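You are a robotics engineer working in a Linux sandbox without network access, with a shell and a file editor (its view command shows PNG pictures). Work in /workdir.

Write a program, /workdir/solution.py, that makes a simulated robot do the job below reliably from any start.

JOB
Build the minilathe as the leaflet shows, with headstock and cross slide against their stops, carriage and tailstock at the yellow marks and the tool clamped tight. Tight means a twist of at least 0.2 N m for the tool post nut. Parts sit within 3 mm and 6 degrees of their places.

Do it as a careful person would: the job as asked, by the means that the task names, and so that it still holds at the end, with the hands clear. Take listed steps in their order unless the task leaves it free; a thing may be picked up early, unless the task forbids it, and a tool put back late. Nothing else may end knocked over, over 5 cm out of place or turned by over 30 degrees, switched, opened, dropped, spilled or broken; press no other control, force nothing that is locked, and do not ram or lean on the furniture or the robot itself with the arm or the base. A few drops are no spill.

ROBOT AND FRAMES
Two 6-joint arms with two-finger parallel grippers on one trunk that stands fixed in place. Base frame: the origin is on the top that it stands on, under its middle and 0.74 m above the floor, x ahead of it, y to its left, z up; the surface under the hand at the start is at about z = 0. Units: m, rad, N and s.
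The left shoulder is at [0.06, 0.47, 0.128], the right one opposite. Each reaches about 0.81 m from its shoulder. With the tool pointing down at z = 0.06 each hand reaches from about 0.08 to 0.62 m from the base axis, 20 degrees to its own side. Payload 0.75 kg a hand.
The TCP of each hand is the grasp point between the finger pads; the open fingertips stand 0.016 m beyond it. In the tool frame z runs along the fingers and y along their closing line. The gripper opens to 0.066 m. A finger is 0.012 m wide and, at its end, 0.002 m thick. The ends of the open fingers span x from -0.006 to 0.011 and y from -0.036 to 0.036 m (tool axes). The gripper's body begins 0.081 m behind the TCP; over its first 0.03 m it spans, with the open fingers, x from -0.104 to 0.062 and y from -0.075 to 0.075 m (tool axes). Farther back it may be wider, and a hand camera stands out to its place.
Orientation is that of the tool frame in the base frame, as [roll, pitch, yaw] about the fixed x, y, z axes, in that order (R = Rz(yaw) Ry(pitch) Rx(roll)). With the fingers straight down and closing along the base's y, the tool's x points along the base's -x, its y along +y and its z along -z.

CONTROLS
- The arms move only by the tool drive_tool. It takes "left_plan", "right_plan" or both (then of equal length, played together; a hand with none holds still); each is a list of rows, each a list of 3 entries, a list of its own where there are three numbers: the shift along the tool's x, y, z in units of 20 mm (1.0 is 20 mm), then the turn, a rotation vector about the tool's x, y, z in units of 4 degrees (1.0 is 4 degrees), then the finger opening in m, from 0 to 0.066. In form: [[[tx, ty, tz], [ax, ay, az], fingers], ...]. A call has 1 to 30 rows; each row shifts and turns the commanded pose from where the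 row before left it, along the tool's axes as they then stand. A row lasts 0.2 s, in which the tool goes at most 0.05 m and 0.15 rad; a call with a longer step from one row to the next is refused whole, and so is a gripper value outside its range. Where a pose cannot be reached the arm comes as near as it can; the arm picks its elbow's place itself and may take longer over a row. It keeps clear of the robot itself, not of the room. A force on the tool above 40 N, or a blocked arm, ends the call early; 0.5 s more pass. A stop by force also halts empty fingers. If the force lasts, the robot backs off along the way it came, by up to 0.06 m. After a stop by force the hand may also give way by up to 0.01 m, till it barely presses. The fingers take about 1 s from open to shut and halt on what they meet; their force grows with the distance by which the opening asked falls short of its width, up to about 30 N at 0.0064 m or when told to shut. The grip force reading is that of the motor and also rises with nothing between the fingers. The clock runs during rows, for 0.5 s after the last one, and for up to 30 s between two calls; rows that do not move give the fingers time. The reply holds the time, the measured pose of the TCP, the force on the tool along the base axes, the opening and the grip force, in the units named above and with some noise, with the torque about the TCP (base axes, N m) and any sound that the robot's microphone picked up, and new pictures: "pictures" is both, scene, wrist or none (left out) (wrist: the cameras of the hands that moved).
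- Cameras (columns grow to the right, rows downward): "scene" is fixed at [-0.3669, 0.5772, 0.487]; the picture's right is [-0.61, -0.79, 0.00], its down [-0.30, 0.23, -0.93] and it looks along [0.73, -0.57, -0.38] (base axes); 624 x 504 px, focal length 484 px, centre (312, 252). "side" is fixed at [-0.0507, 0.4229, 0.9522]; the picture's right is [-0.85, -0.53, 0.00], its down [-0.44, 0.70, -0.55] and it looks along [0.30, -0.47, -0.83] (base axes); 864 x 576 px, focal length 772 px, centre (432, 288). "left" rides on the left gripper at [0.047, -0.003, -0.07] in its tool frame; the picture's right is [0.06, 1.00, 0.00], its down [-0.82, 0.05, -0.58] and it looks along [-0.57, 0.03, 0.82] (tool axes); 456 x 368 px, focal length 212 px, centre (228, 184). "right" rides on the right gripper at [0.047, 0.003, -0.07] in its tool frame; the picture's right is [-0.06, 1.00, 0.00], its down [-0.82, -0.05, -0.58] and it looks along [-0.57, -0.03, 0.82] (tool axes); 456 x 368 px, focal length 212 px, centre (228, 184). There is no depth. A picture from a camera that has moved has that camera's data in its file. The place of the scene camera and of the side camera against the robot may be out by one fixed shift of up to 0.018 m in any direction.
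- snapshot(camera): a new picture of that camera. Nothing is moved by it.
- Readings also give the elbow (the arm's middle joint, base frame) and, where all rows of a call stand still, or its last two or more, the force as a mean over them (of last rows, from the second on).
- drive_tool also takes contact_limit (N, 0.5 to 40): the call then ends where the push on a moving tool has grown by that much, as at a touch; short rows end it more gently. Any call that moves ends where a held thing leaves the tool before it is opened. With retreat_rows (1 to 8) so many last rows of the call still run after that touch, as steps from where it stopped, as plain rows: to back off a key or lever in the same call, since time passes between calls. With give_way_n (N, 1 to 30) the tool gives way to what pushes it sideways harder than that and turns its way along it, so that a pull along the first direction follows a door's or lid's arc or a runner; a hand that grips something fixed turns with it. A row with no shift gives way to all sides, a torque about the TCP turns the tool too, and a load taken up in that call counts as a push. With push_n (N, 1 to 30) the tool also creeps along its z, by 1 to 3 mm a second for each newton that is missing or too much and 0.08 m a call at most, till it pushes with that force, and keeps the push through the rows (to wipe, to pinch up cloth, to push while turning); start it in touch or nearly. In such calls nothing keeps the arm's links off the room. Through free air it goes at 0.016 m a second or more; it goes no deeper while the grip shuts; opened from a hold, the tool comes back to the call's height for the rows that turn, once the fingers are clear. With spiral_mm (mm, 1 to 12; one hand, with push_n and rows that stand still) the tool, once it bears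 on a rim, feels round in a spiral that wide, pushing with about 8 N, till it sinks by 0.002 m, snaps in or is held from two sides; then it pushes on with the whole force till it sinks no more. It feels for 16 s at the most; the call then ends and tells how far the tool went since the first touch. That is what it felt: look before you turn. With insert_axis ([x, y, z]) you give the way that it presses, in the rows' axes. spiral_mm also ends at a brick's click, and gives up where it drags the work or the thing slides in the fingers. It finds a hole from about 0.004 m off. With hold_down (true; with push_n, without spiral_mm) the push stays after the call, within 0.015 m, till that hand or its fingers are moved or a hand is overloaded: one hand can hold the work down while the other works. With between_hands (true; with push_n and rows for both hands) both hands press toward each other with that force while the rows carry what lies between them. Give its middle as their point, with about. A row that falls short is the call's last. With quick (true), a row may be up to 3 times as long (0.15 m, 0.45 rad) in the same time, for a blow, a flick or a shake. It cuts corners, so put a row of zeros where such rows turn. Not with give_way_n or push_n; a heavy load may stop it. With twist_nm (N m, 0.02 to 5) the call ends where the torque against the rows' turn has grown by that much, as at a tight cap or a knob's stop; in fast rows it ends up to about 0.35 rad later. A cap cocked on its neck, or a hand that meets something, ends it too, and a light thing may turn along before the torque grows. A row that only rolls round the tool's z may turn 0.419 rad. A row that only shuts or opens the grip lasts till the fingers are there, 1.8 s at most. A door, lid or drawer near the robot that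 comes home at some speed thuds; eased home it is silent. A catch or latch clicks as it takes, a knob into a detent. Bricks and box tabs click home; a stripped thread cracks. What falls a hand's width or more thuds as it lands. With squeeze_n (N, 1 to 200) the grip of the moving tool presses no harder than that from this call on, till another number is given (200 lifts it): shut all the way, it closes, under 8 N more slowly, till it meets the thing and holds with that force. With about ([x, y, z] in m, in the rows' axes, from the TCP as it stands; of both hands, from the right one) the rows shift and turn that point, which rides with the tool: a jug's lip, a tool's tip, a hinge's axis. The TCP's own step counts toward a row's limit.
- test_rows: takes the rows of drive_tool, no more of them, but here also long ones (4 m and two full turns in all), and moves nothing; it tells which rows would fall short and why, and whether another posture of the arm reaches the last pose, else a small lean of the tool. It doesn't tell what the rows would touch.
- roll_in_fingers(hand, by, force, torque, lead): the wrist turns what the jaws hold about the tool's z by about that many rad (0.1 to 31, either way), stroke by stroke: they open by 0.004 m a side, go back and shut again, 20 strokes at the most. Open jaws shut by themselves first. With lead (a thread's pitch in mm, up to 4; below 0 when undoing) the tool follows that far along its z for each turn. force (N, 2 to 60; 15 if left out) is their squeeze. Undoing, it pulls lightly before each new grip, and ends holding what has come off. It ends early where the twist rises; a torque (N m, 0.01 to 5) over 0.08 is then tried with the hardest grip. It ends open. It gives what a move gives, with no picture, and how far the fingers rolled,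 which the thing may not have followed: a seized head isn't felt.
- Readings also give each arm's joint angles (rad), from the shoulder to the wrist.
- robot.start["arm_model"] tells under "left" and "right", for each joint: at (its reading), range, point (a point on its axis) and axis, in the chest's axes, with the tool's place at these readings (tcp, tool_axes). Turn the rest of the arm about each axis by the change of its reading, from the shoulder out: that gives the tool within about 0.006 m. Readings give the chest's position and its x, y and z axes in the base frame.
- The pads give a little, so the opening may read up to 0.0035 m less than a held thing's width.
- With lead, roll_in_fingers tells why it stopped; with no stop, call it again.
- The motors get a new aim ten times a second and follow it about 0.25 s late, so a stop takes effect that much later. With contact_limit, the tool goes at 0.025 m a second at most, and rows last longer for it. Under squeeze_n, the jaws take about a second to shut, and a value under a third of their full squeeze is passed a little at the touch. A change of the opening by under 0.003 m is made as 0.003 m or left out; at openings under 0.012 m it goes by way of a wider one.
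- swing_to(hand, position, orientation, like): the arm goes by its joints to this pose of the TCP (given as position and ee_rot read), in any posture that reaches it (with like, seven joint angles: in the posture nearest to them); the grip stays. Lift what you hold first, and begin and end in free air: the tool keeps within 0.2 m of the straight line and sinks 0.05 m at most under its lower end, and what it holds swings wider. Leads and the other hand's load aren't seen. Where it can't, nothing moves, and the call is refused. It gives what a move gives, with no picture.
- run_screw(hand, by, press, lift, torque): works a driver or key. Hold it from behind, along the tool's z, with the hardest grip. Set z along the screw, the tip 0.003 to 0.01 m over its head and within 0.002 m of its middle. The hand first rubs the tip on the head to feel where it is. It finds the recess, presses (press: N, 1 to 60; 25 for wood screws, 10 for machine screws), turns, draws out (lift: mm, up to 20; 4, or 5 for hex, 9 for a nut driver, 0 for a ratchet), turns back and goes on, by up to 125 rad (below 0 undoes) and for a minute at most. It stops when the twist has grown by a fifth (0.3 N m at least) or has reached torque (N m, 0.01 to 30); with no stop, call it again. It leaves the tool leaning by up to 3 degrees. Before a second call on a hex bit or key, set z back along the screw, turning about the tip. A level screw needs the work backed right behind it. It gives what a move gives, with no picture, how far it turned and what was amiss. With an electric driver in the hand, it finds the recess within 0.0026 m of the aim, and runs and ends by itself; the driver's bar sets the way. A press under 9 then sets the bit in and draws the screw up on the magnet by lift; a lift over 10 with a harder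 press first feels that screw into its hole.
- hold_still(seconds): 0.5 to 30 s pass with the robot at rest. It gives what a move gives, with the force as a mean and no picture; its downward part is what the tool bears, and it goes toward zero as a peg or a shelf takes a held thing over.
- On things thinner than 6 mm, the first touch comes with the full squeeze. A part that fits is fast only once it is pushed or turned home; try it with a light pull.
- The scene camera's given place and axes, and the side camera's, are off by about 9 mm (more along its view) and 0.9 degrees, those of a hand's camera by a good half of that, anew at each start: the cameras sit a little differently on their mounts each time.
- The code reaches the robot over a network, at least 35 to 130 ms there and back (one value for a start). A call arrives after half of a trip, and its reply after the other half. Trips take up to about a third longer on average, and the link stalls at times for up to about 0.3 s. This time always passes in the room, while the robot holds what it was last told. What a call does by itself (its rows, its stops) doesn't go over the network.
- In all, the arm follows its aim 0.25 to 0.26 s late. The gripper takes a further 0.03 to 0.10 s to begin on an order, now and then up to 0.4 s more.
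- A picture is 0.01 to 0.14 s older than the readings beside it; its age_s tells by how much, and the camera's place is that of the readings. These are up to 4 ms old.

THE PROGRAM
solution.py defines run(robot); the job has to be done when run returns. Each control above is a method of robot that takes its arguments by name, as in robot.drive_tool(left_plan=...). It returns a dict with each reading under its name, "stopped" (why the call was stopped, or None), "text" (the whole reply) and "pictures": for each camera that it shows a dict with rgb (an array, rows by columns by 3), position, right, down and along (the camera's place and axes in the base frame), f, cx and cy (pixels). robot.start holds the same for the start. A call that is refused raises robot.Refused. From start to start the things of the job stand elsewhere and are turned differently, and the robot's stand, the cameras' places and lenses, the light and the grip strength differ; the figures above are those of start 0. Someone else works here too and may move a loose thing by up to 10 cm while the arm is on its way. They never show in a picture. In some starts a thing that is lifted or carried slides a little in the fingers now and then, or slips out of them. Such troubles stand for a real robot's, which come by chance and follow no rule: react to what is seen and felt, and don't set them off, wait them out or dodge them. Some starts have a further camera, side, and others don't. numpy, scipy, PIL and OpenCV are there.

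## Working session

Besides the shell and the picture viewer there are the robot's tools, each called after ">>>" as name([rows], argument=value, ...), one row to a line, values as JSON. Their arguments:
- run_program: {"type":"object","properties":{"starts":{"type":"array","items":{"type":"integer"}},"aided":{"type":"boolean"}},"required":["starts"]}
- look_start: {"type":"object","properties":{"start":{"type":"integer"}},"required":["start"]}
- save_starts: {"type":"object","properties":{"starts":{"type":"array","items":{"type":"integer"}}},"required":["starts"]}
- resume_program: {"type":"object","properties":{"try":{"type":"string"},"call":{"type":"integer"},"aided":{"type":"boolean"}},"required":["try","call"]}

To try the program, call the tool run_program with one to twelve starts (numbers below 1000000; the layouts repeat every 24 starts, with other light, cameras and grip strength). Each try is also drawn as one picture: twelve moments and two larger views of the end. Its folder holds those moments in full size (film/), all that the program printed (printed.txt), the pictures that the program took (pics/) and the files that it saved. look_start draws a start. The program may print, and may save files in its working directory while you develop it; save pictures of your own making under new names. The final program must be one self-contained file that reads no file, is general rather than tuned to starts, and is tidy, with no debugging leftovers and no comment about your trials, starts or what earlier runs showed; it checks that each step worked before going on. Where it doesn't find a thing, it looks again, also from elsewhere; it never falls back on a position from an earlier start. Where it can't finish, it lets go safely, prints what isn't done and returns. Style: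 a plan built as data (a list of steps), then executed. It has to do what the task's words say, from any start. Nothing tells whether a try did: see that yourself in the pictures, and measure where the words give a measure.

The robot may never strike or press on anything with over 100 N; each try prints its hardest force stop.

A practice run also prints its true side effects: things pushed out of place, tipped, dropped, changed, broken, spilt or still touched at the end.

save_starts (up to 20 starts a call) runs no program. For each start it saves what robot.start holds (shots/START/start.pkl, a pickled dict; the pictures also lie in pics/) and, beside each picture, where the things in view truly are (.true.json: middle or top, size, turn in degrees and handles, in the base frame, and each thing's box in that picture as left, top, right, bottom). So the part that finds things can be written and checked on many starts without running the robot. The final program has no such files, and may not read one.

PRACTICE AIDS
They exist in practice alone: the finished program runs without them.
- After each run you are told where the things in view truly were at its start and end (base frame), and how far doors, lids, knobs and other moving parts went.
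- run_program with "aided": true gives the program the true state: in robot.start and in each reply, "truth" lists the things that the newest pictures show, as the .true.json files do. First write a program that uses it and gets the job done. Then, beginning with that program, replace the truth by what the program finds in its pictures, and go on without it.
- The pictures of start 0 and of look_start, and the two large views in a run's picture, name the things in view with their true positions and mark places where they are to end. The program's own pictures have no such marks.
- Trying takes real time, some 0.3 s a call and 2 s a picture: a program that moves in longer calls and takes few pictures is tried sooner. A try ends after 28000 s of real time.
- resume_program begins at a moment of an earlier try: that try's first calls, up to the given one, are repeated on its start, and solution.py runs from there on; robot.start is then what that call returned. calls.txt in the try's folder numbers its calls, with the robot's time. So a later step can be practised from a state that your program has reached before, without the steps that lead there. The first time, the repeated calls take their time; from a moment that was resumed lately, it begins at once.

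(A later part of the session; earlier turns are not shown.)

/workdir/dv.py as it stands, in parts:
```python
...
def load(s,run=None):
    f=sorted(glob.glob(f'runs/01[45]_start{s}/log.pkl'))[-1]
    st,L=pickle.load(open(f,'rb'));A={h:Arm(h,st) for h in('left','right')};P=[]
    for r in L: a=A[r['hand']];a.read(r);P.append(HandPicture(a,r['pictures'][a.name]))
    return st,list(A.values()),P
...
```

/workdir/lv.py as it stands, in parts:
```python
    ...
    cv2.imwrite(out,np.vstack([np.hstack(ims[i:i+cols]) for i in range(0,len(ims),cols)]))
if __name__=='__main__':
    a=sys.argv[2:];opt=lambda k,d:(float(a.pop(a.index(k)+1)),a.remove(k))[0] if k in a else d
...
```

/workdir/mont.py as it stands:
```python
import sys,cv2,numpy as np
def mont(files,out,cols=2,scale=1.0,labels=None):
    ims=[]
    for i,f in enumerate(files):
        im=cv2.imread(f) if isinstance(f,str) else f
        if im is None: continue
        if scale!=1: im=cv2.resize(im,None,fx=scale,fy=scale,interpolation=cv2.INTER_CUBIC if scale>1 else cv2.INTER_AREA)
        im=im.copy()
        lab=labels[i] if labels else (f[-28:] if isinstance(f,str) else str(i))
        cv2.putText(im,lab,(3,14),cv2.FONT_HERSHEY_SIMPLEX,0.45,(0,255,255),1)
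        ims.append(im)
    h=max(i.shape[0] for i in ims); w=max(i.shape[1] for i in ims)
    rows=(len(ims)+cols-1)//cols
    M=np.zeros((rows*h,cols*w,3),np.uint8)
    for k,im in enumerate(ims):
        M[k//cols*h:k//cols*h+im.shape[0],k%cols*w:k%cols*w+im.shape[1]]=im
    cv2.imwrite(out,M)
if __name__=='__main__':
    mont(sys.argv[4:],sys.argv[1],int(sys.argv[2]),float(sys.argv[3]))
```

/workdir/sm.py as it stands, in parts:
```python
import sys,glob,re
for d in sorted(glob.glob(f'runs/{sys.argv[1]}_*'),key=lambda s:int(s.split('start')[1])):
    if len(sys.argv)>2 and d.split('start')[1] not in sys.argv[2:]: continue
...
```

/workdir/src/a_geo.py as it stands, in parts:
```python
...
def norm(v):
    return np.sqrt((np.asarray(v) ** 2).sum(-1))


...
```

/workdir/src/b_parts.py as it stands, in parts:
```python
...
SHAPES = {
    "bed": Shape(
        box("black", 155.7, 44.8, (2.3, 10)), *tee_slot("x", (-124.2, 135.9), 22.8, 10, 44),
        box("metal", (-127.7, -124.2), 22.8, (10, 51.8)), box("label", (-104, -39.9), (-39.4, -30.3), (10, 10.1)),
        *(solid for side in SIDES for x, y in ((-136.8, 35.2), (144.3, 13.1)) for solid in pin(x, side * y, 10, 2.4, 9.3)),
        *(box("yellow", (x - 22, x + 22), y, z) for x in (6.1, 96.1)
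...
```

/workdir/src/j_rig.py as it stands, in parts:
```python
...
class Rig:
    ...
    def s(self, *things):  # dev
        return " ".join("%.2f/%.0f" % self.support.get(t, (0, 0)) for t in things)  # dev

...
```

>>> run_program(starts=[10,11,12,14,15,16,18,19,20,21,22,23])

```text
start 10: the program ran to its end; ended at 351 s after 70 calls; force stops 0; side effects: none; picture: runs/028_start10/film.png
truly, at the start (base frame, m): lathe bed middle [0.354, -0.084, 0.026], turned 91.0 degrees; headstock middle [0.451, -0.284, 0.04], turned -92.0 degrees; spindle gear middle [0.31, 0.266, 0.033], turned -83.0 degrees; motor unit middle [0.464, 0.136, 0.032], turned -77.0 degrees; gear guard middle [0.423, 0.272, 0.078], turned -88.0 degrees; lathe chuck middle [0.354, 0.206, 0.035], turned -93.0 degrees; carriage middle [0.355, -0.33, 0.017], turned -172.0 degrees; cross slide middle [0.236, 0.068, 0.026], turned -178.0 degrees; tool post middle [0.509, -0.171, 0.014], turned 70.0 degrees; turning tool middle [0.474, -0.104, 0.023], turned -97.0 degrees; clamp ring middle [0.255, -0.226, 0.004], turned -120.0 degrees; tailstock middle [0.515, -0.506, 0.034], turned 106.0 degrees; tail centre middle [0.351, -0.49, 0.028], turned 89.0 degrees; end stop middle [0.249, -0.567, 0.007], turned 90.0 degrees; handwheel middle [0.277, 0.205, 0.029], turned -88.0 degrees; handwheel middle [0.262, -0.454, 0.029], turned -90.0 degrees
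truly, at the end (base frame, m): lathe bed middle [0.354, -0.084, 0.026], turned 91.0 degrees; headstock middle [0.451, -0.284, 0.04], turned -92.0 degrees; spindle gear middle [0.31, 0.266, 0.033], turned -81.0 degrees; motor unit middle [0.464, 0.136, 0.032], turned -77.0 degrees; gear guard middle [0.423, 0.272, 0.078], turned -88.0 degrees; lathe chuck middle [0.354, 0.206, 0.035], turned -94.0 degrees; carriage middle [0.355, -0.33, 0.017], turned -172.0 degrees; cross slide middle [0.253, 0.018, 0.026], turned -179.0 degrees; tool post middle [0.509, -0.171, 0.014], turned 70.0 degrees; turning tool middle [0.474, -0.104, 0.023], turned -97.0 degrees; clamp ring middle [0.255, -0.226, 0.004], turned -120.0 degrees; tailstock middle [0.515, -0.506, 0.034], turned 106.0 degrees; tail centre middle [0.351, -0.49, 0.028], turned 89.0 degrees; end stop middle [0.249, -0.567, 0.007], turned 90.0 degrees; handwheel middle [0.277, 0.205, 0.029], turned -88.0 degrees; handwheel middle [0.262, -0.454, 0.029], turned -90.0 degrees
   351 c70 p53 close post [ 503.24 -174.24   13.41] 3 [('post', 2469, 0.88)]

start 11: the program ran to its end; ended at 376 s after 67 calls; force stops 0; side effects: none; picture: runs/028_start11/film.png
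truly, at the start (base frame, m): lathe bed middle [0.255, -0.076, 0.026], turned -46.0 degrees; headstock middle [0.503, -0.395, 0.035], turned -9.0 degrees; spindle gear middle [0.297, 0.3, 0.033], turned -90.0 degrees; motor unit middle [0.52, 0.222, 0.02], turned -17.0 degrees; gear guard middle [0.41, 0.302, 0.078], turned -90.0 degrees; lathe chuck middle [0.339, 0.238, 0.035], turned -92.0 degrees; carriage middle [0.32, -0.275, 0.026], turned -51.0 degrees; cross slide middle [0.175, 0.188, 0.026], turned -27.0 degrees; tool post middle [0.364, 0.106, 0.006], turned -3.0 degrees; turning tool middle [0.46, -0.007, 0.023], turned -92.0 degrees; clamp ring middle [0.138, -0.27, 0.004], turned 103.0 degrees; tailstock middle [0.449, -0.532, 0.034], turned -77.0 degrees; tail centre middle [0.338, -0.431, 0.028], turned 88.0 degrees; end stop middle [0.219, -0.452, 0.033], turned 132.0 degrees; handwheel middle [0.262, 0.24, 0.029], turned -90.0 degrees; handwheel middle [0.25, -0.393, 0.029], turned -90.0 degrees
truly, at the end (base frame, m): lathe bed middle [0.255, -0.076, 0.026], turned -46.0 degrees; headstock middle [0.503, -0.395, 0.035], turned -9.0 degrees; spindle gear middle [0.297, 0.3, 0.033], turned -90.0 degrees; motor unit middle [0.52, 0.222, 0.02], turned -17.0 degrees; gear guard middle [0.41, 0.302, 0.078], turned -90.0 degrees; lathe chuck middle [0.339, 0.238, 0.035], turned -92.0 degrees; carriage middle [0.32, -0.275, 0.026], turned -51.0 degrees; cross slide middle [0.175, 0.188, 0.026], turned -27.0 degrees; tool post middle [0.364, 0.106, 0.006], turned -3.0 degrees; turning tool middle [0.46, -0.007, 0.023], turned -92.0 degrees; clamp ring middle [0.138, -0.27, 0.004], turned 103.0 degrees; tailstock middle [0.449, -0.532, 0.034],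 turned -77.0 degrees; tail centre middle [0.338, -0.431, 0.028], turned 88.0 degrees; end stop middle [0.219, -0.452, 0.033], turned 132.0 degrees; handwheel middle [0.262, 0.24, 0.029], turned -90.0 degrees; handwheel middle [0.25, -0.393, 0.029], turned -90.0 degrees
   376 c67 p55 close nut [ 506.97 -257.94    6.14] 3 [('nut', 1716, 0.9)]

start 12: the program ran to its end; ended at 325 s after 64 calls; force stops 0; side effects: none; picture: runs/028_start12/film.png
truly, at the start (base frame, m): lathe bed middle [0.282, -0.054, 0.026], turned -90.0 degrees; headstock middle [0.345, -0.328, 0.05], turned -48.0 degrees; spindle gear middle [0.247, 0.3, 0.033], turned -85.0 degrees; motor unit middle [0.437, 0.144, 0.026], turned 155.0 degrees; gear guard middle [0.36, 0.302, 0.078], turned -90.0 degrees; lathe chuck middle [0.289, 0.238, 0.035], turned -95.0 degrees; carriage middle [0.206, -0.302, 0.029], turned -81.0 degrees; cross slide middle [0.119, 0.184, 0.026], turned 163.0 degrees; tool post middle [0.419, 0.077, 0.006], turned -48.0 degrees; turning tool middle [0.41, -0.052, 0.023], turned -90.0 degrees; clamp ring middle [0.102, -0.079, 0.004], turned -123.0 degrees; tailstock middle [0.392, -0.432, 0.046], turned -93.0 degrees; tail centre middle [0.323, -0.412, 0.028], turned 87.0 degrees; end stop middle [0.206, -0.531, 0.021], turned -25.0 degrees; handwheel middle [0.212, 0.24, 0.029], turned -90.0 degrees; handwheel middle [0.235, -0.373, 0.029], turned -99.0 degrees
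truly, at the end (base frame, m): lathe bed middle [0.282, -0.054, 0.026], turned -90.0 degrees; headstock middle [0.345, -0.328, 0.05], turned -48.0 degrees; spindle gear middle [0.247, 0.3, 0.033], turned -85.0 degrees; motor unit middle [0.437, 0.144, 0.026], turned 155.0 degrees; gear guard middle [0.36, 0.302, 0.078], turned -90.0 degrees; lathe chuck middle [0.289, 0.238, 0.035], turned -95.0 degrees; carriage middle [0.206, -0.302, 0.029], turned -81.0 degrees; cross slide middle [0.119, 0.184, 0.026], turned 163.0 degrees; tool post middle [0.419, 0.077, 0.006], turned -48.0 degrees; turning tool middle [0.41, -0.052, 0.023], turned -90.0 degrees; clamp ring middle [0.102, -0.079, 0.004], turned -123.0 degrees; tailstock middle [0.392, -0.432, 0.046], turned -93.0 degrees; tail centre middle [0.323, -0.412, 0.028], turned 87.0 degrees; end stop middle [0.206, -0.531, 0.021], turned -25.0 degrees; handwheel middle [0.212, 0.24, 0.029], turned -90.0 degrees; handwheel middle [0.235, -0.373, 0.029], turned -99.0 degrees
   325 c64 p53 close ring [100.74 -77.21   4.  ] 3 [('ring', 1608, 0.9)]

start 14: the program ran to its end; ended at 335 s after 67 calls; force stops 0; side effects: none; picture: runs/028_start14/film.png
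truly, at the start (base frame, m): lathe bed middle [0.332, -0.104, 0.026], turned -90.0 degrees; headstock middle [0.504, -0.341, 0.023], turned -71.0 degrees; spindle gear middle [0.297, 0.249, 0.033], turned -90.0 degrees; motor unit middle [0.519, 0.177, 0.02], turned 153.0 degrees; gear guard middle [0.41, 0.252, 0.078], turned -90.0 degrees; lathe chuck middle [0.339, 0.188, 0.035], turned -92.0 degrees; carriage middle [0.281, -0.345, 0.024], turned 155.0 degrees; cross slide middle [0.188, 0.073, 0.026], turned -177.0 degrees; tool post middle [0.428, 0.015, 0.013], turned 6.0 degrees; turning tool middle [0.449, -0.09, 0.023], turned -86.0 degrees; clamp ring middle [0.233, -0.029, 0.004], turned -87.0 degrees; tailstock middle [0.431, -0.581, 0.034], turned -40.0 degrees; tail centre middle [0.338, -0.501, 0.028], turned 93.0 degrees; end stop middle [0.233, -0.554, 0.033], turned -121.0 degrees; handwheel middle [0.262, 0.19, 0.029], turned -90.0 degrees; handwheel middle [0.246, -0.471, 0.029], turned -88.0 degrees
truly, at the end (base frame, m): lathe bed middle [0.332, -0.104, 0.026], turned -90.0 degrees; headstock middle [0.504, -0.341, 0.023], turned -71.0 degrees; spindle gear middle [0.297, 0.249, 0.033], turned -90.0 degrees; motor unit middle [0.519, 0.177, 0.02], turned 153.0 degrees; gear guard middle [0.41, 0.252, 0.078], turned -90.0 degrees; lathe chuck middle [0.339, 0.188, 0.035], turned -92.0 degrees; carriage middle [0.281, -0.345, 0.024], turned 155.0 degrees; cross slide middle [0.188, 0.073, 0.026], turned -177.0 degrees; tool post middle [0.428, 0.015, 0.013], turned 6.0 degrees; turning tool middle [0.449, -0.09, 0.023], turned -86.0 degrees; clamp ring middle [0.233, -0.029, 0.004], turned -87.0 degrees; tailstock middle [0.431, -0.581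, 0.034], turned -40.0 degrees; tail centre middle [0.338, -0.501, 0.028], turned 93.0 degrees; end stop middle [0.233, -0.554, 0.033], turned -121.0 degrees; handwheel middle [0.262, 0.19, 0.029], turned -90.0 degrees; handwheel middle [0.246, -0.471, 0.029], turned -88.0 degrees
   334 c67 p55 close ring [236.06 -28.94   3.81] 3 [('ring', 1696, 0.81)]

start 15: the program ran to its end; ended at 392 s after 74 calls; force stops 0; side effects: none; picture: runs/028_start15/film.png
truly, at the start (base frame, m): lathe bed middle [0.22, -0.116, 0.026], turned 88.0 degrees; headstock middle [0.537, -0.426, 0.038], turned 22.0 degrees; spindle gear middle [0.265, 0.261, 0.033], turned -97.0 degrees; motor unit middle [0.37, 0.175, 0.032], turned 17.0 degrees; gear guard middle [0.375, 0.236, 0.078], turned -104.0 degrees; lathe chuck middle [0.291, 0.191, 0.035], turned -109.0 degrees; carriage middle [0.323, -0.357, 0.017], turned -109.0 degrees; cross slide middle [0.289, 0.105, 0.038], turned -113.0 degrees; tool post middle [0.316, -0.162, 0.006], turned 99.0 degrees; turning tool middle [0.411, -0.055, 0.023], turned -81.0 degrees; clamp ring middle [0.445, -0.191, 0.016], turned 113.0 degrees; tailstock middle [0.466, -0.603, 0.023], turned -171.0 degrees; tail centre middle [0.356, -0.526, 0.028], turned 101.0 degrees; end stop middle [0.25, -0.572, 0.033], turned -156.0 degrees; handwheel middle [0.216, 0.212, 0.029], turned -104.0 degrees; handwheel middle [0.261, -0.51, 0.029], turned -78.0 degrees
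truly, at the end (base frame, m): lathe bed middle [0.22, -0.116, 0.026], turned 88.0 degrees; headstock middle [0.537, -0.426, 0.038], turned 22.0 degrees; spindle gear middle [0.265, 0.261, 0.033], turned -97.0 degrees; motor unit middle [0.37, 0.175, 0.032], turned 17.0 degrees; gear guard middle [0.375, 0.236, 0.078], turned -104.0 degrees; lathe chuck middle [0.291, 0.191, 0.035], turned -109.0 degrees; carriage middle [0.323, -0.357, 0.017], turned -109.0 degrees; cross slide middle [0.289, 0.105, 0.038], turned -113.0 degrees; tool post middle [0.316, -0.162, 0.006], turned 99.0 degrees; turning tool middle [0.411, -0.055, 0.023], turned -81.0 degrees; clamp ring middle [0.445, -0.191, 0.016], turned 113.0 degrees; tailstock middle [0.466, -0.603, 0.023], turned -171.0 degrees; tail centre middle [0.356, -0.526, 0.028], turned 101.0 degrees; end stop middle [0.25, -0.572, 0.033], turned -156.0 degrees; handwheel middle [0.216, 0.212, 0.029], turned -104.0 degrees; handwheel middle [0.261, -0.51, 0.029], turned -78.0 degrees
   392 c74 p58 close nut [307.06 -66.27   5.43] 3 [('nut', 1455, 0.89)]

start 16: the program ran to its end; ended at 350 s after 70 calls; force stops 0; side effects: none; picture: runs/028_start16/film.png
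truly, at the start (base frame, m): lathe bed middle [0.231, -0.152, 0.026], turned -35.0 degrees; headstock middle [0.5, -0.408, 0.038], turned -34.0 degrees; spindle gear middle [0.272, 0.264, 0.033], turned -86.0 degrees; motor unit middle [0.466, 0.137, 0.026], turned 119.0 degrees; gear guard middle [0.385, 0.266, 0.078], turned -90.0 degrees; lathe chuck middle [0.313, 0.203, 0.035], turned -95.0 degrees; carriage middle [0.293, -0.359, 0.029], turned -159.0 degrees; cross slide middle [0.192, 0.08, 0.026], turned 57.0 degrees; tool post middle [0.496, 0.029, 0.006], turned 92.0 degrees; turning tool middle [0.455, -0.087, 0.023], turned -91.0 degrees; clamp ring middle [0.321, 0.018, 0.004], turned -176.0 degrees; tailstock middle [0.377, -0.444, 0.046], turned -5.0 degrees; tail centre middle [0.325, -0.519, 0.028], turned 68.0 degrees; end stop middle [0.266, -0.546, 0.033], turned -8.0 degrees; handwheel middle [0.236, 0.205, 0.029], turned -90.0 degrees; handwheel middle [0.254, -0.454, 0.029], turned -110.0 degrees
truly, at the end (base frame, m): lathe bed middle [0.231, -0.152, 0.026], turned -35.0 degrees; headstock middle [0.5, -0.408, 0.038], turned -34.0 degrees; spindle gear middle [0.272, 0.264, 0.033], turned -86.0 degrees; motor unit middle [0.466, 0.137, 0.026], turned 119.0 degrees; gear guard middle [0.385, 0.266, 0.078], turned -90.0 degrees; lathe chuck middle [0.313, 0.203, 0.035], turned -95.0 degrees; carriage middle [0.293, -0.359, 0.029], turned -159.0 degrees; cross slide middle [0.192, 0.08, 0.026], turned 57.0 degrees; tool post middle [0.496, 0.029, 0.006], turned 92.0 degrees; turning tool middle [0.455, -0.087, 0.023], turned -91.0 degrees; clamp ring middle [0.321, 0.018, 0.004], turned -176.0 degrees; tailstock middle [0.377, -0.444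, 0.046], turned -5.0 degrees; tail centre middle [0.325, -0.519, 0.028], turned 68.0 degrees; end stop middle [0.266, -0.546, 0.033], turned -8.0 degrees; handwheel middle [0.236, 0.205, 0.029], turned -90.0 degrees; handwheel middle [0.254, -0.454, 0.029], turned -110.0 degrees
   350 c70 p55 close carriage [ 287.66 -361.56   27.76] 3 [('carriage', 3674, 0.84)]

start 18: the program ran to its end; ended at 353 s after 64 calls; force stops 0; side effects: none; picture: runs/028_start18/film.png
truly, at the start (base frame, m): lathe bed middle [0.306, -0.041, 0.026], turned 92.0 degrees; headstock middle [0.41, -0.267, 0.038], turned -112.0 degrees; spindle gear middle [0.248, 0.309, 0.033], turned -83.0 degrees; motor unit middle [0.425, 0.137, 0.026], turned 161.0 degrees; gear guard middle [0.361, 0.319, 0.078], turned -86.0 degrees; lathe chuck middle [0.294, 0.251, 0.035], turned -90.0 degrees; carriage middle [0.229, -0.3, 0.029], turned 51.0 degrees; cross slide middle [0.152, 0.121, 0.026], turned 30.0 degrees; tool post middle [0.126, -0.207, 0.006], turned 59.0 degrees; turning tool middle [0.412, -0.026, 0.023], turned -91.0 degrees; clamp ring middle [0.209, -0.169, 0.004], turned -36.0 degrees; tailstock middle [0.487, -0.41, 0.034], turned -60.0 degrees; tail centre middle [0.307, -0.441, 0.028], turned 90.0 degrees; end stop middle [0.256, -0.523, 0.021], turned 18.0 degrees; handwheel middle [0.217, 0.248, 0.029], turned -86.0 degrees; handwheel middle [0.217, -0.407, 0.029], turned -92.0 degrees
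truly, at the end (base frame, m): lathe bed middle [0.306, -0.041, 0.026], turned 92.0 degrees; headstock middle [0.41, -0.267, 0.038], turned -112.0 degrees; spindle gear middle [0.248, 0.309, 0.033], turned -83.0 degrees; motor unit middle [0.425, 0.137, 0.026], turned 161.0 degrees; gear guard middle [0.361, 0.319, 0.078], turned -86.0 degrees; lathe chuck middle [0.294, 0.251, 0.035], turned -90.0 degrees; carriage middle [0.229, -0.3, 0.029], turned 51.0 degrees; cross slide middle [0.152, 0.121, 0.026], turned 30.0 degrees; tool post middle [0.126, -0.207, 0.006], turned 59.0 degrees; turning tool middle [0.412, -0.026, 0.023], turned -91.0 degrees; clamp ring middle [0.209, -0.169, 0.004], turned -36.0 degrees; tailstock middle [0.487, -0.41, 0.034], turned -60.0 degrees; tail centre middle [0.307, -0.441, 0.028], turned 90.0 degrees; end stop middle [0.256, -0.523, 0.021], turned 18.0 degrees; handwheel middle [0.217, 0.248, 0.029], turned -86.0 degrees; handwheel middle [0.217, -0.407, 0.029], turned -92.0 degrees
   353 c64 p53 close ring [ 209.85 -168.27    4.35] 3 [('ring', 1546, 0.85)]

start 19: the program ran to its end; ended at 325 s after 64 calls; force stops 0; side effects: none; picture: runs/028_start19/film.png
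truly, at the start (base frame, m): lathe bed middle [0.332, -0.054, 0.026], turned -90.0 degrees; headstock middle [0.342, -0.358, 0.051], turned -108.0 degrees; spindle gear middle [0.317, 0.286, 0.033], turned -90.0 degrees; motor unit middle [0.514, 0.323, 0.02], turned 95.0 degrees; gear guard middle [0.43, 0.288, 0.078], turned -90.0 degrees; lathe chuck middle [0.359, 0.224, 0.035], turned -92.0 degrees; carriage middle [0.249, -0.287, 0.017], turned -2.0 degrees; cross slide middle [0.157, 0.178, 0.026], turned -96.0 degrees; tool post middle [0.232, -0.026, 0.006], turned 9.0 degrees; turning tool middle [0.445, -0.124, 0.023], turned -95.0 degrees; clamp ring middle [0.436, -0.261, 0.016], turned -168.0 degrees; tailstock middle [0.525, -0.39, 0.034], turned 58.0 degrees; tail centre middle [0.306, -0.449, 0.028], turned 88.0 degrees; end stop middle [0.265, -0.413, 0.033], turned 166.0 degrees; handwheel middle [0.282, 0.226, 0.029], turned -90.0 degrees; handwheel middle [0.218, -0.411, 0.029], turned -96.0 degrees
truly, at the end (base frame, m): lathe bed middle [0.332, -0.054, 0.026], turned -90.0 degrees; headstock middle [0.342, -0.358, 0.051], turned -108.0 degrees; spindle gear middle [0.317, 0.286, 0.033], turned -90.0 degrees; motor unit middle [0.514, 0.323, 0.02], turned 95.0 degrees; gear guard middle [0.43, 0.288, 0.078], turned -90.0 degrees; lathe chuck middle [0.359, 0.224, 0.035], turned -92.0 degrees; carriage middle [0.249, -0.287, 0.017], turned -2.0 degrees; cross slide middle [0.157, 0.178, 0.026], turned -96.0 degrees; tool post middle [0.232, -0.026, 0.006], turned 9.0 degrees; turning tool middle [0.445, -0.124, 0.023], turned -95.0 degrees; clamp ring middle [0.436, -0.261, 0.016], turned -168.0 degrees; tailstock middle [0.525, -0.39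, 0.034], turned 58.0 degrees; tail centre middle [0.306, -0.449, 0.028], turned 88.0 degrees; end stop middle [0.265, -0.413, 0.033], turned 166.0 degrees; handwheel middle [0.282, 0.226, 0.029], turned -90.0 degrees; handwheel middle [0.218, -0.411, 0.029], turned -96.0 degrees
   325 c64 p52 close post [231.78 -27.38   5.88] 3 [('post', 2783, 0.86)]

start 20: the program ran to its end; ended at 339 s after 66 calls; force stops 0; side effects: none; picture: runs/028_start20/film.png
truly, at the start (base frame, m): lathe bed middle [0.242, -0.059, 0.026], turned -172.0 degrees; headstock middle [0.466, -0.307, 0.023], turned -93.0 degrees; spindle gear middle [0.178, 0.258, 0.033], turned -62.0 degrees; motor unit middle [0.42, 0.179, 0.023], turned -42.0 degrees; gear guard middle [0.28, 0.307, 0.078], turned -65.0 degrees; lathe chuck middle [0.242, 0.22, 0.035], turned -69.0 degrees; carriage middle [0.254, -0.311, 0.029], turned -86.0 degrees; cross slide middle [0.241, 0.083, 0.023], turned -69.0 degrees; tool post middle [0.165, -0.175, 0.006], turned 100.0 degrees; turning tool middle [0.46, -0.052, 0.023], turned -90.0 degrees; clamp ring middle [0.334, -0.208, 0.004], turned 126.0 degrees; tailstock middle [0.296, -0.534, 0.023], turned 9.0 degrees; tail centre middle [0.31, -0.406, 0.028], turned 94.0 degrees; end stop middle [0.238, -0.541, 0.021], turned 72.0 degrees; handwheel middle [0.171, 0.19, 0.029], turned -65.0 degrees; handwheel middle [0.218, -0.377, 0.029], turned -85.0 degrees
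truly, at the end (base frame, m): lathe bed middle [0.242, -0.059, 0.026], turned -172.0 degrees; headstock middle [0.466, -0.307, 0.023], turned -93.0 degrees; spindle gear middle [0.178, 0.258, 0.033], turned -62.0 degrees; motor unit middle [0.42, 0.179, 0.023], turned -42.0 degrees; gear guard middle [0.28, 0.307, 0.078], turned -65.0 degrees; lathe chuck middle [0.242, 0.22, 0.035], turned -69.0 degrees; carriage middle [0.254, -0.311, 0.029], turned -86.0 degrees; cross slide middle [0.241, 0.083, 0.023], turned -69.0 degrees; tool post middle [0.165, -0.175, 0.006], turned 100.0 degrees; turning tool middle [0.46, -0.052, 0.023], turned -90.0 degrees; clamp ring middle [0.334, -0.208, 0.004], turned 126.0 degrees; tailstock middle [0.296, -0.534, 0.023], turned 9.0 degrees; tail centre middle [0.31, -0.406, 0.028], turned 94.0 degrees; end stop middle [0.238, -0.541, 0.021], turned 72.0 degrees; handwheel middle [0.171, 0.19, 0.029], turned -65.0 degrees; handwheel middle [0.218, -0.377, 0.029], turned -85.0 degrees
   339 c66 p56 close nut [ 516.54 -121.11    4.72] 3 [('nut', 228, 0.83)]

start 21: the program ran to its end; ended at 369 s after 68 calls; force stops 0; side effects: none; picture: runs/028_start21/film.png
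truly, at the start (base frame, m): lathe bed middle [0.282, -0.154, 0.026], turned -90.0 degrees; headstock middle [0.317, -0.437, 0.05], turned -177.0 degrees; spindle gear middle [0.284, 0.19, 0.033], turned -75.0 degrees; motor unit middle [0.454, 0.111, 0.032], turned 90.0 degrees; gear guard middle [0.396, 0.204, 0.078], turned -84.0 degrees; lathe chuck middle [0.332, 0.133, 0.035], turned -90.0 degrees; carriage middle [0.201, -0.385, 0.025], turned -160.0 degrees; cross slide middle [0.117, 0.089, 0.026], turned -29.0 degrees; tool post middle [0.145, -0.261, 0.006], turned -92.0 degrees; turning tool middle [0.39, -0.152, 0.023], turned -89.0 degrees; clamp ring middle [0.433, -0.358, 0.004], turned -118.0 degrees; tailstock middle [0.375, -0.645, 0.023], turned 5.0 degrees; tail centre middle [0.301, -0.541, 0.028], turned 90.0 degrees; end stop middle [0.179, -0.636, 0.021], turned -47.0 degrees; handwheel middle [0.256, 0.127, 0.029], turned -84.0 degrees; handwheel middle [0.211, -0.508, 0.029], turned -89.0 degrees
truly, at the end (base frame, m): lathe bed middle [0.282, -0.154, 0.026], turned -90.0 degrees; headstock middle [0.317, -0.437, 0.05], turned -177.0 degrees; spindle gear middle [0.284, 0.19, 0.033], turned -75.0 degrees; motor unit middle [0.454, 0.111, 0.032], turned 90.0 degrees; gear guard middle [0.396, 0.204, 0.078], turned -84.0 degrees; lathe chuck middle [0.332, 0.133, 0.035], turned -90.0 degrees; carriage middle [0.201, -0.385, 0.025], turned -160.0 degrees; cross slide middle [0.117, 0.089, 0.026], turned -29.0 degrees; tool post middle [0.145, -0.261, 0.006], turned -92.0 degrees; turning tool middle [0.39, -0.152, 0.023], turned -89.0 degrees; clamp ring middle [0.433, -0.358, 0.004], turned -118.0 degrees; tailstock middle [0.29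, -0.638, 0.023], turned 20.0 degrees; tail centre middle [0.301, -0.541, 0.028], turned 90.0 degrees; end stop middle [0.179, -0.636, 0.021], turned -47.0 degrees; handwheel middle [0.256, 0.127, 0.029], turned -84.0 degrees; handwheel middle [0.211, -0.508, 0.029], turned -89.0 degrees
   369 c68 p55 close nut [465.19 -59.28   5.79] 3 [('nut', 1398, 0.9)]

start 22: the program ran to its end; ended at 363 s after 71 calls; force stops 0; side effects: none; picture: runs/028_start22/film.png
truly, at the start (base frame, m): lathe bed middle [0.332, -0.054, 0.026], turned -90.0 degrees; headstock middle [0.566, -0.429, 0.023], turned 76.0 degrees; spindle gear middle [0.289, 0.31, 0.033], turned -89.0 degrees; motor unit middle [0.425, 0.163, 0.032], turned 94.0 degrees; gear guard middle [0.402, 0.308, 0.078], turned -92.0 degrees; lathe chuck middle [0.329, 0.247, 0.035], turned -96.0 degrees; carriage middle [0.375, -0.272, 0.017], turned 164.0 degrees; cross slide middle [0.229, 0.147, 0.037], turned -14.0 degrees; tool post middle [0.488, -0.198, 0.018], turned 114.0 degrees; turning tool middle [0.46, -0.053, 0.023], turned -85.0 degrees; clamp ring middle [0.245, -0.113, 0.004], turned 88.0 degrees; tailstock middle [0.421, -0.523, 0.034], turned -10.0 degrees; tail centre middle [0.386, -0.439, 0.028], turned 78.0 degrees; end stop middle [0.19, -0.408, 0.021], turned 161.0 degrees; handwheel middle [0.252, 0.252, 0.029], turned -92.0 degrees; handwheel middle [0.306, -0.386, 0.029], turned -104.0 degrees
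truly, at the end (base frame, m): lathe bed middle [0.332, -0.054, 0.026], turned -90.0 degrees; headstock middle [0.566, -0.429, 0.023], turned 76.0 degrees; spindle gear middle [0.289, 0.31, 0.033], turned -89.0 degrees; motor unit middle [0.425, 0.163, 0.032], turned 94.0 degrees; gear guard middle [0.402, 0.308, 0.078], turned -92.0 degrees; lathe chuck middle [0.329, 0.247, 0.035], turned -96.0 degrees; carriage middle [0.375, -0.272, 0.017], turned 164.0 degrees; cross slide middle [0.229, 0.147, 0.037], turned -14.0 degrees; tool post middle [0.488, -0.198, 0.018], turned 114.0 degrees; turning tool middle [0.46, -0.053, 0.023], turned -85.0 degrees; clamp ring middle [0.245, -0.113, 0.004], turned 88.0 degrees; tailstock middle [0.421, -0.523, 0.034], turned -10.0 degrees; tail centre middle [0.386, -0.439, 0.028], turned 78.0 degrees; end stop middle [0.19, -0.408, 0.021], turned 161.0 degrees; handwheel middle [0.252, 0.252, 0.029], turned -92.0 degrees; handwheel middle [0.306, -0.386, 0.029], turned -104.0 degrees
   363 c71 p55 close ring [ 244.52 -112.1     3.54] 3 [('ring', 2017, 0.84)]

start 23: the program ran to its end; ended at 345 s after 69 calls; force stops 0; side effects: none; picture: runs/028_start23/film.png
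truly, at the start (base frame, m): lathe bed middle [0.266, -0.106, 0.026], turned -98.0 degrees; headstock middle [0.493, -0.365, 0.038], turned -69.0 degrees; spindle gear middle [0.297, 0.3, 0.033], turned -94.0 degrees; motor unit middle [0.198, 0.269, 0.026], turned 134.0 degrees; gear guard middle [0.41, 0.302, 0.078], turned -90.0 degrees; lathe chuck middle [0.339, 0.238, 0.035], turned -90.0 degrees; carriage middle [0.351, -0.347, 0.029], turned -23.0 degrees; cross slide middle [0.163, 0.156, 0.026], turned -85.0 degrees; tool post middle [0.622, 0.194, 0.006], turned -171.0 degrees; turning tool middle [0.46, -0.052, 0.023], turned -90.0 degrees; clamp ring middle [0.432, -0.243, 0.004], turned 118.0 degrees; tailstock middle [0.456, -0.535, 0.034], turned 21.0 degrees; tail centre middle [0.357, -0.441, 0.028], turned 90.0 degrees; end stop middle [0.255, -0.441, 0.033], turned -107.0 degrees; handwheel middle [0.262, 0.24, 0.029], turned -90.0 degrees; handwheel middle [0.267, -0.407, 0.029], turned -93.0 degrees
truly, at the end (base frame, m): lathe bed middle [0.266, -0.106, 0.026], turned -98.0 degrees; headstock middle [0.493, -0.365, 0.038], turned -69.0 degrees; spindle gear middle [0.297, 0.3, 0.033], turned -94.0 degrees; motor unit middle [0.198, 0.269, 0.026], turned 134.0 degrees; gear guard middle [0.41, 0.302, 0.078], turned -90.0 degrees; lathe chuck middle [0.339, 0.238, 0.035], turned -90.0 degrees; carriage middle [0.351, -0.347, 0.029], turned -23.0 degrees; cross slide middle [0.163, 0.156, 0.026], turned -85.0 degrees; tool post middle [0.622, 0.194, 0.006], turned -171.0 degrees; turning tool middle [0.46, -0.052, 0.023], turned -90.0 degrees; clamp ring middle [0.432, -0.243, 0.004], turned 118.0 degrees; tailstock middle [0.456,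 -0.535, 0.034], turned 21.0 degrees; tail centre middle [0.357, -0.441, 0.028], turned 90.0 degrees; end stop middle [0.255, -0.441, 0.033], turned -107.0 degrees; handwheel middle [0.262, 0.24, 0.029], turned -90.0 degrees; handwheel middle [0.267, -0.407, 0.029], turned -93.0 degrees
   345 c69 p55 close nut [371.32 -91.56   5.42] 3 [('nut', 1483, 0.9)]
```

```bash
cd /workdir; tail -qn1 runs/028_*/notes.txt; cat dv.py; cat > t55.py <<'E'
# compare explored worlds with the truth
import sys,glob,json,re
from lv import *
NAMES={'lathe bed':'bed','headstock':'headstock','motor unit':'motor','carriage':'carriage','cross slide':'slide','tool post':'post','clamp ring':'ring','tailstock':'tailstock','end stop':'stop','turning tool':'tool','tail centre':'centre','gear guard':'guard','spindle gear':'gear','lathe chuck':'chuck','handwheel':'wheel'}
def truth(s):
    T={}
    for f in glob.glob(f'/workdir/shots/{s%24}/pics/*.true.json'):
        for t in json.load(open(f))['things']:
            if t['name'] in NAMES: T[t['name'],round(t['centre'][1],2)]=(NAMES[t['name']],np.array(t['centre'])*1000,t['yaw'],t['tilt'])
    return list(T.values())
def first_ck(run): return min(glob.glob(f'runs/{run}/ck*.pkl'),key=lambda f:int(re.search(r'ck(\d+)',f)[1]))
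def load_ck(f):
    class U(pickle.Unpickler):
        def persistent_load(self,k): return SHAPES[k] if k in SHAPES else globals()[k.replace('class ','')]
    return U(open(f,'rb')).load()
if __name__=='__main__':
  for d in sorted(glob.glob(f'runs/{sys.argv[1]}_*'),key=lambda s:int(s.split('start')[1])):
    run=d[5:]; s=int(run.split('start')[1]); W=load_ck(first_ck(run))['world']; msg=f'{s}:'
    for n,c,yaw,tilt in truth(s):
        t=min((t for t in W.things if t.name==n),key=lambda t:norm(t.middle-c),default=None)
        if t is None: msg+=f' {n}:NONE'; continue
        tl=np.degrees(np.arccos(np.clip(t.T[2,2],-1,1))); yw=(np.degrees(np.arctan2(t.T[1,0],t.T[0,0]))-yaw+180)%360-180; dd=norm(t.middle-c)
        rnd=n in('chuck','gear','wheel','centre','ring','tool','guard')
        if dd>11 or (abs(tl-tilt)>4 and not rnd) or (not rnd and abs(t.T[2,0])<0.8 and abs(yw)>6 and not(n=='stop' and abs(yw)>174)): msg+=f' {n}(d{dd:.0f} y{yw:.0f} t{tl:.0f}/{tilt})'
    if not any(t.name=='nut' for t in W.things): msg+=' nut:NONE'
    print(msg)
E
OMP_NUM_THREADS=1 python3 t55.py 028; for s in 10 11 12 14 15 16 18 19 20 21 22 23; do echo $s $(grep "way round" runs/028_start$s/notes.txt | awk '{printf "%s%s:%s ",substr($6,1,4),$7,$8}'); done
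```

```text
   351 c70 p53 rss 272 cpu 86.826626021 real 740.1138331890106
   376 c67 p55 rss 270 cpu 113.487493552 real 818.0590891838074
   325 c64 p53 rss 269 cpu 78.847393278 real 715.4709389209747
   334 c67 p55 rss 265 cpu 84.22827488 real 748.3270328044891
   392 c74 p58 rss 261 cpu 112.3966145 real 868.3353517055511
   350 c70 p55 rss 270 cpu 82.891227213 real 741.3517451286316
   353 c64 p53 rss 264 cpu 106.851537057 real 799.5129098892212
   325 c64 p52 rss 266 cpu 95.938909837 real 773.3368675708771
   339 c66 p56 rss 271 cpu 98.299940632 real 760.9008238315582
   369 c68 p55 rss 272 cpu 96.433854129 real 812.9709794521332
   363 c71 p55 rss 268 cpu 87.839027839 real 763.5067415237427
   345 c69 p55 rss 269 cpu 81.075996933 real 721.3893918991089
# dev helpers
import pickle,time,glob,json
from src.g_world import *
from mont import mont
np.set_printoptions(precision=2,suppress=True,linewidth=170)
def load(s,run=None):
    f=sorted(glob.glob(f'runs/01[45]_start{s}/log.pkl'))[-1]
    st,L=pickle.load(open(f,'rb'));A={h:Arm(h,st) for h in('left','right')};P=[]
    for r in L: a=A[r['hand']];a.read(r);P.append(HandPicture(a,r['pictures'][a.name]))
    return st,list(A.values()),P
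NAME={'lathe bed':'bed','headstock':'headstock','tailstock':'tailstock','spindle gear':'gear','motor unit':'motor','gear guard':'guard','lathe chuck':'chuck','carriage':'carriage','cross slide':'slide','tool post':'post','turning tool':'tool','clamp ring':'ring','tail centre':'centre','end stop':'stop','handwheel':'wheel'}
def truth(s):
    seen={}
    for f in glob.glob(f'shots/{s}/pics/*.true.json'):
        for t in json.load(open(f))['things']: seen[(t['name'],tuple(t['centre']))]=t
    return [(NAME.get(t['name'],t['name']),np.array(t['centre'])*1000,t['yaw'],t['tilt']) for t in seen.values()]
STARTS=(0,1,2,3,4,5,6,7,8,10,13,17)
def draw(p,things,S=2,c=None,half=None):
    im=cv2.resize((255*(p.rgb[...,::-1]/255)**0.65).astype(np.uint8),None,fx=S,fy=S,interpolation=cv2.INTER_CUBIC)
    vis=[t for t in things if p.may_show(t)]
    for t in vis:
        e=Edges(p,t,vis,3,spacing=2)
        if not len(e): continue
        d,w=e.match(e.now()[1],0.7)
        for u,ww in zip(e.pixels,w/e.trust): cv2.circle(im,tuple(np.rint((u+0.5)*S-0.5).astype(int).tolist()),int(S>2),(0,255,0) if ww>0.35 else (255,0,255),-1)
    if c is not None:
        u,d=p.project(np.array(c,float));u=((u+.5)*S).astype(int);h=int(half*p.f/d*S);M=np.array([[1,0,h-u[0]],[0,1,h-u[1]]],float);im=cv2.warpAffine(im,M,(2*h,2*h))
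    return im[::-1,::-1].copy()
def ortho(P,z=8,S=.8):
    g=np.dstack(np.meshgrid(np.arange(520,-720,-1/S),np.arange(800,-60,-1/S)))[...,::-1];pts=np.dstack([g,np.full(g.shape[:2],z)]).reshape(-1,3);acc=W=0
    for p in P:
        u,d=p.project(pts);w=(p.shows(u)*(d>0)*np.abs(unit(p.T[:3,3]-pts)[:,2])**16).reshape(g.shape[:2])[...,None]
        acc=acc+w*cv2.remap(p.rgb,u.reshape(g.shape).astype('f4'),None,cv2.INTER_LINEAR)/p.arm.white*130;W=W+w
    return np.clip(acc/(W+1e-30),0,255).astype('u1')[...,::-1].copy(),lambda q:np.rint(np.stack([(520-q[...,1])*S,(800-q[...,0])*S],-1)).astype('i4')
def outline(im,to,things,col=(0,255,255)):
    for t in things:
        for s in t.shape.solids: cv2.polylines(im,[cv2.convexHull(to(apply(t.T,s.corners)))],True,col)
def prepared(s):
    import os
    f=f'/tmp/prep{s}.pkl'
    if not os.path.exists(f):
        st,A,P=load(s);sp=calibrate(A,P)
        pickle.dump((A,P,sp),open(f,'wb'))
    return pickle.load(open(f,'rb'))
10: slide(d53 y-2 t0/0)
11:
12:
14:
15:
16:
18:
19: carriage:NONE
20: slide(d8 y-1 t35/57)
21: tailstock:NONE
22:
23:
10 slid3:-inf moto3:-126.5 stop1:-12.0 tail3:-21.3 nut3:-28.1 carr3:-121.7 head3:26.9 ring3:-inf post3:-93.6
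11 post3:-87.5 slid3:-inf moto3:-57.8 tail3:-33.4 stop3:-56.0 head3:23.1 carr3:-128.2 ring3:-inf nut3:-41.2
12 post3:-73.7 moto3:-80.8 slid3:-inf stop1:-18.2 tail3:-42.7 head3:-32.0 carr3:-160.8 nut3:-27.9 ring3:-inf
14 post3:-95.2 slid3:-inf moto3:-73.8 tail3:39.8 stop3:-58.7 carr3:-135.8 head3:-29.0 nut3:-48.5 ring3:-inf
15 slid3:-inf moto3:-80.6 tail3:30.0 stop3:-55.1 cent3:-inf head3:-27.4 carr3:-130.1 ring3:-inf post3:-81.3 nut3:-51.0
16 ring3:-inf post3:-128.5 nut3:-26.0 slid3:-inf moto3:-75.1 stop3:-48.9 tail3:-30.4 head3:-25.4 carr3:-97.9
18 nut3:-54.4 slid3:-inf moto3:-82.3 stop1:-18.1 tail3:-30.1 carr3:-111.8 head3:-35.0 post3:-109.5 ring3:-inf
19 slid3:-inf moto3:-79.2 stop3:-55.4 tail3:-36.5 head3:-23.4 ring3:-inf nut3:-27.4 post3:-117.2
20 slid3:-inf moto3:-99.2 stop1:-21.7 tail3:-21.7 cent3:-inf carr3:-155.3 head3:18.2 ring3:-inf post3:-93.0 nut3:-42.5
21 slid3:-inf moto3:-102.4 moto3:-18.4 stop3:-41.6 head3:-35.2 carr3:-131.1 ring3:-inf post3:-106.5 nut3:-24.3
22 slid3:-inf moto3:-61.8 tail3:-43.6 head3:-27.2 stop3:-50.9 carr3:-130.9 nut3:-49.6 post3:-93.8 ring3:-inf
23 slid3:-inf post3:-60.5 moto3:-104.1 tail3:-23.8 stop3:-47.9 head3:-23.8 carr3:-111.7 ring3:-inf nut3:-17.3
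```

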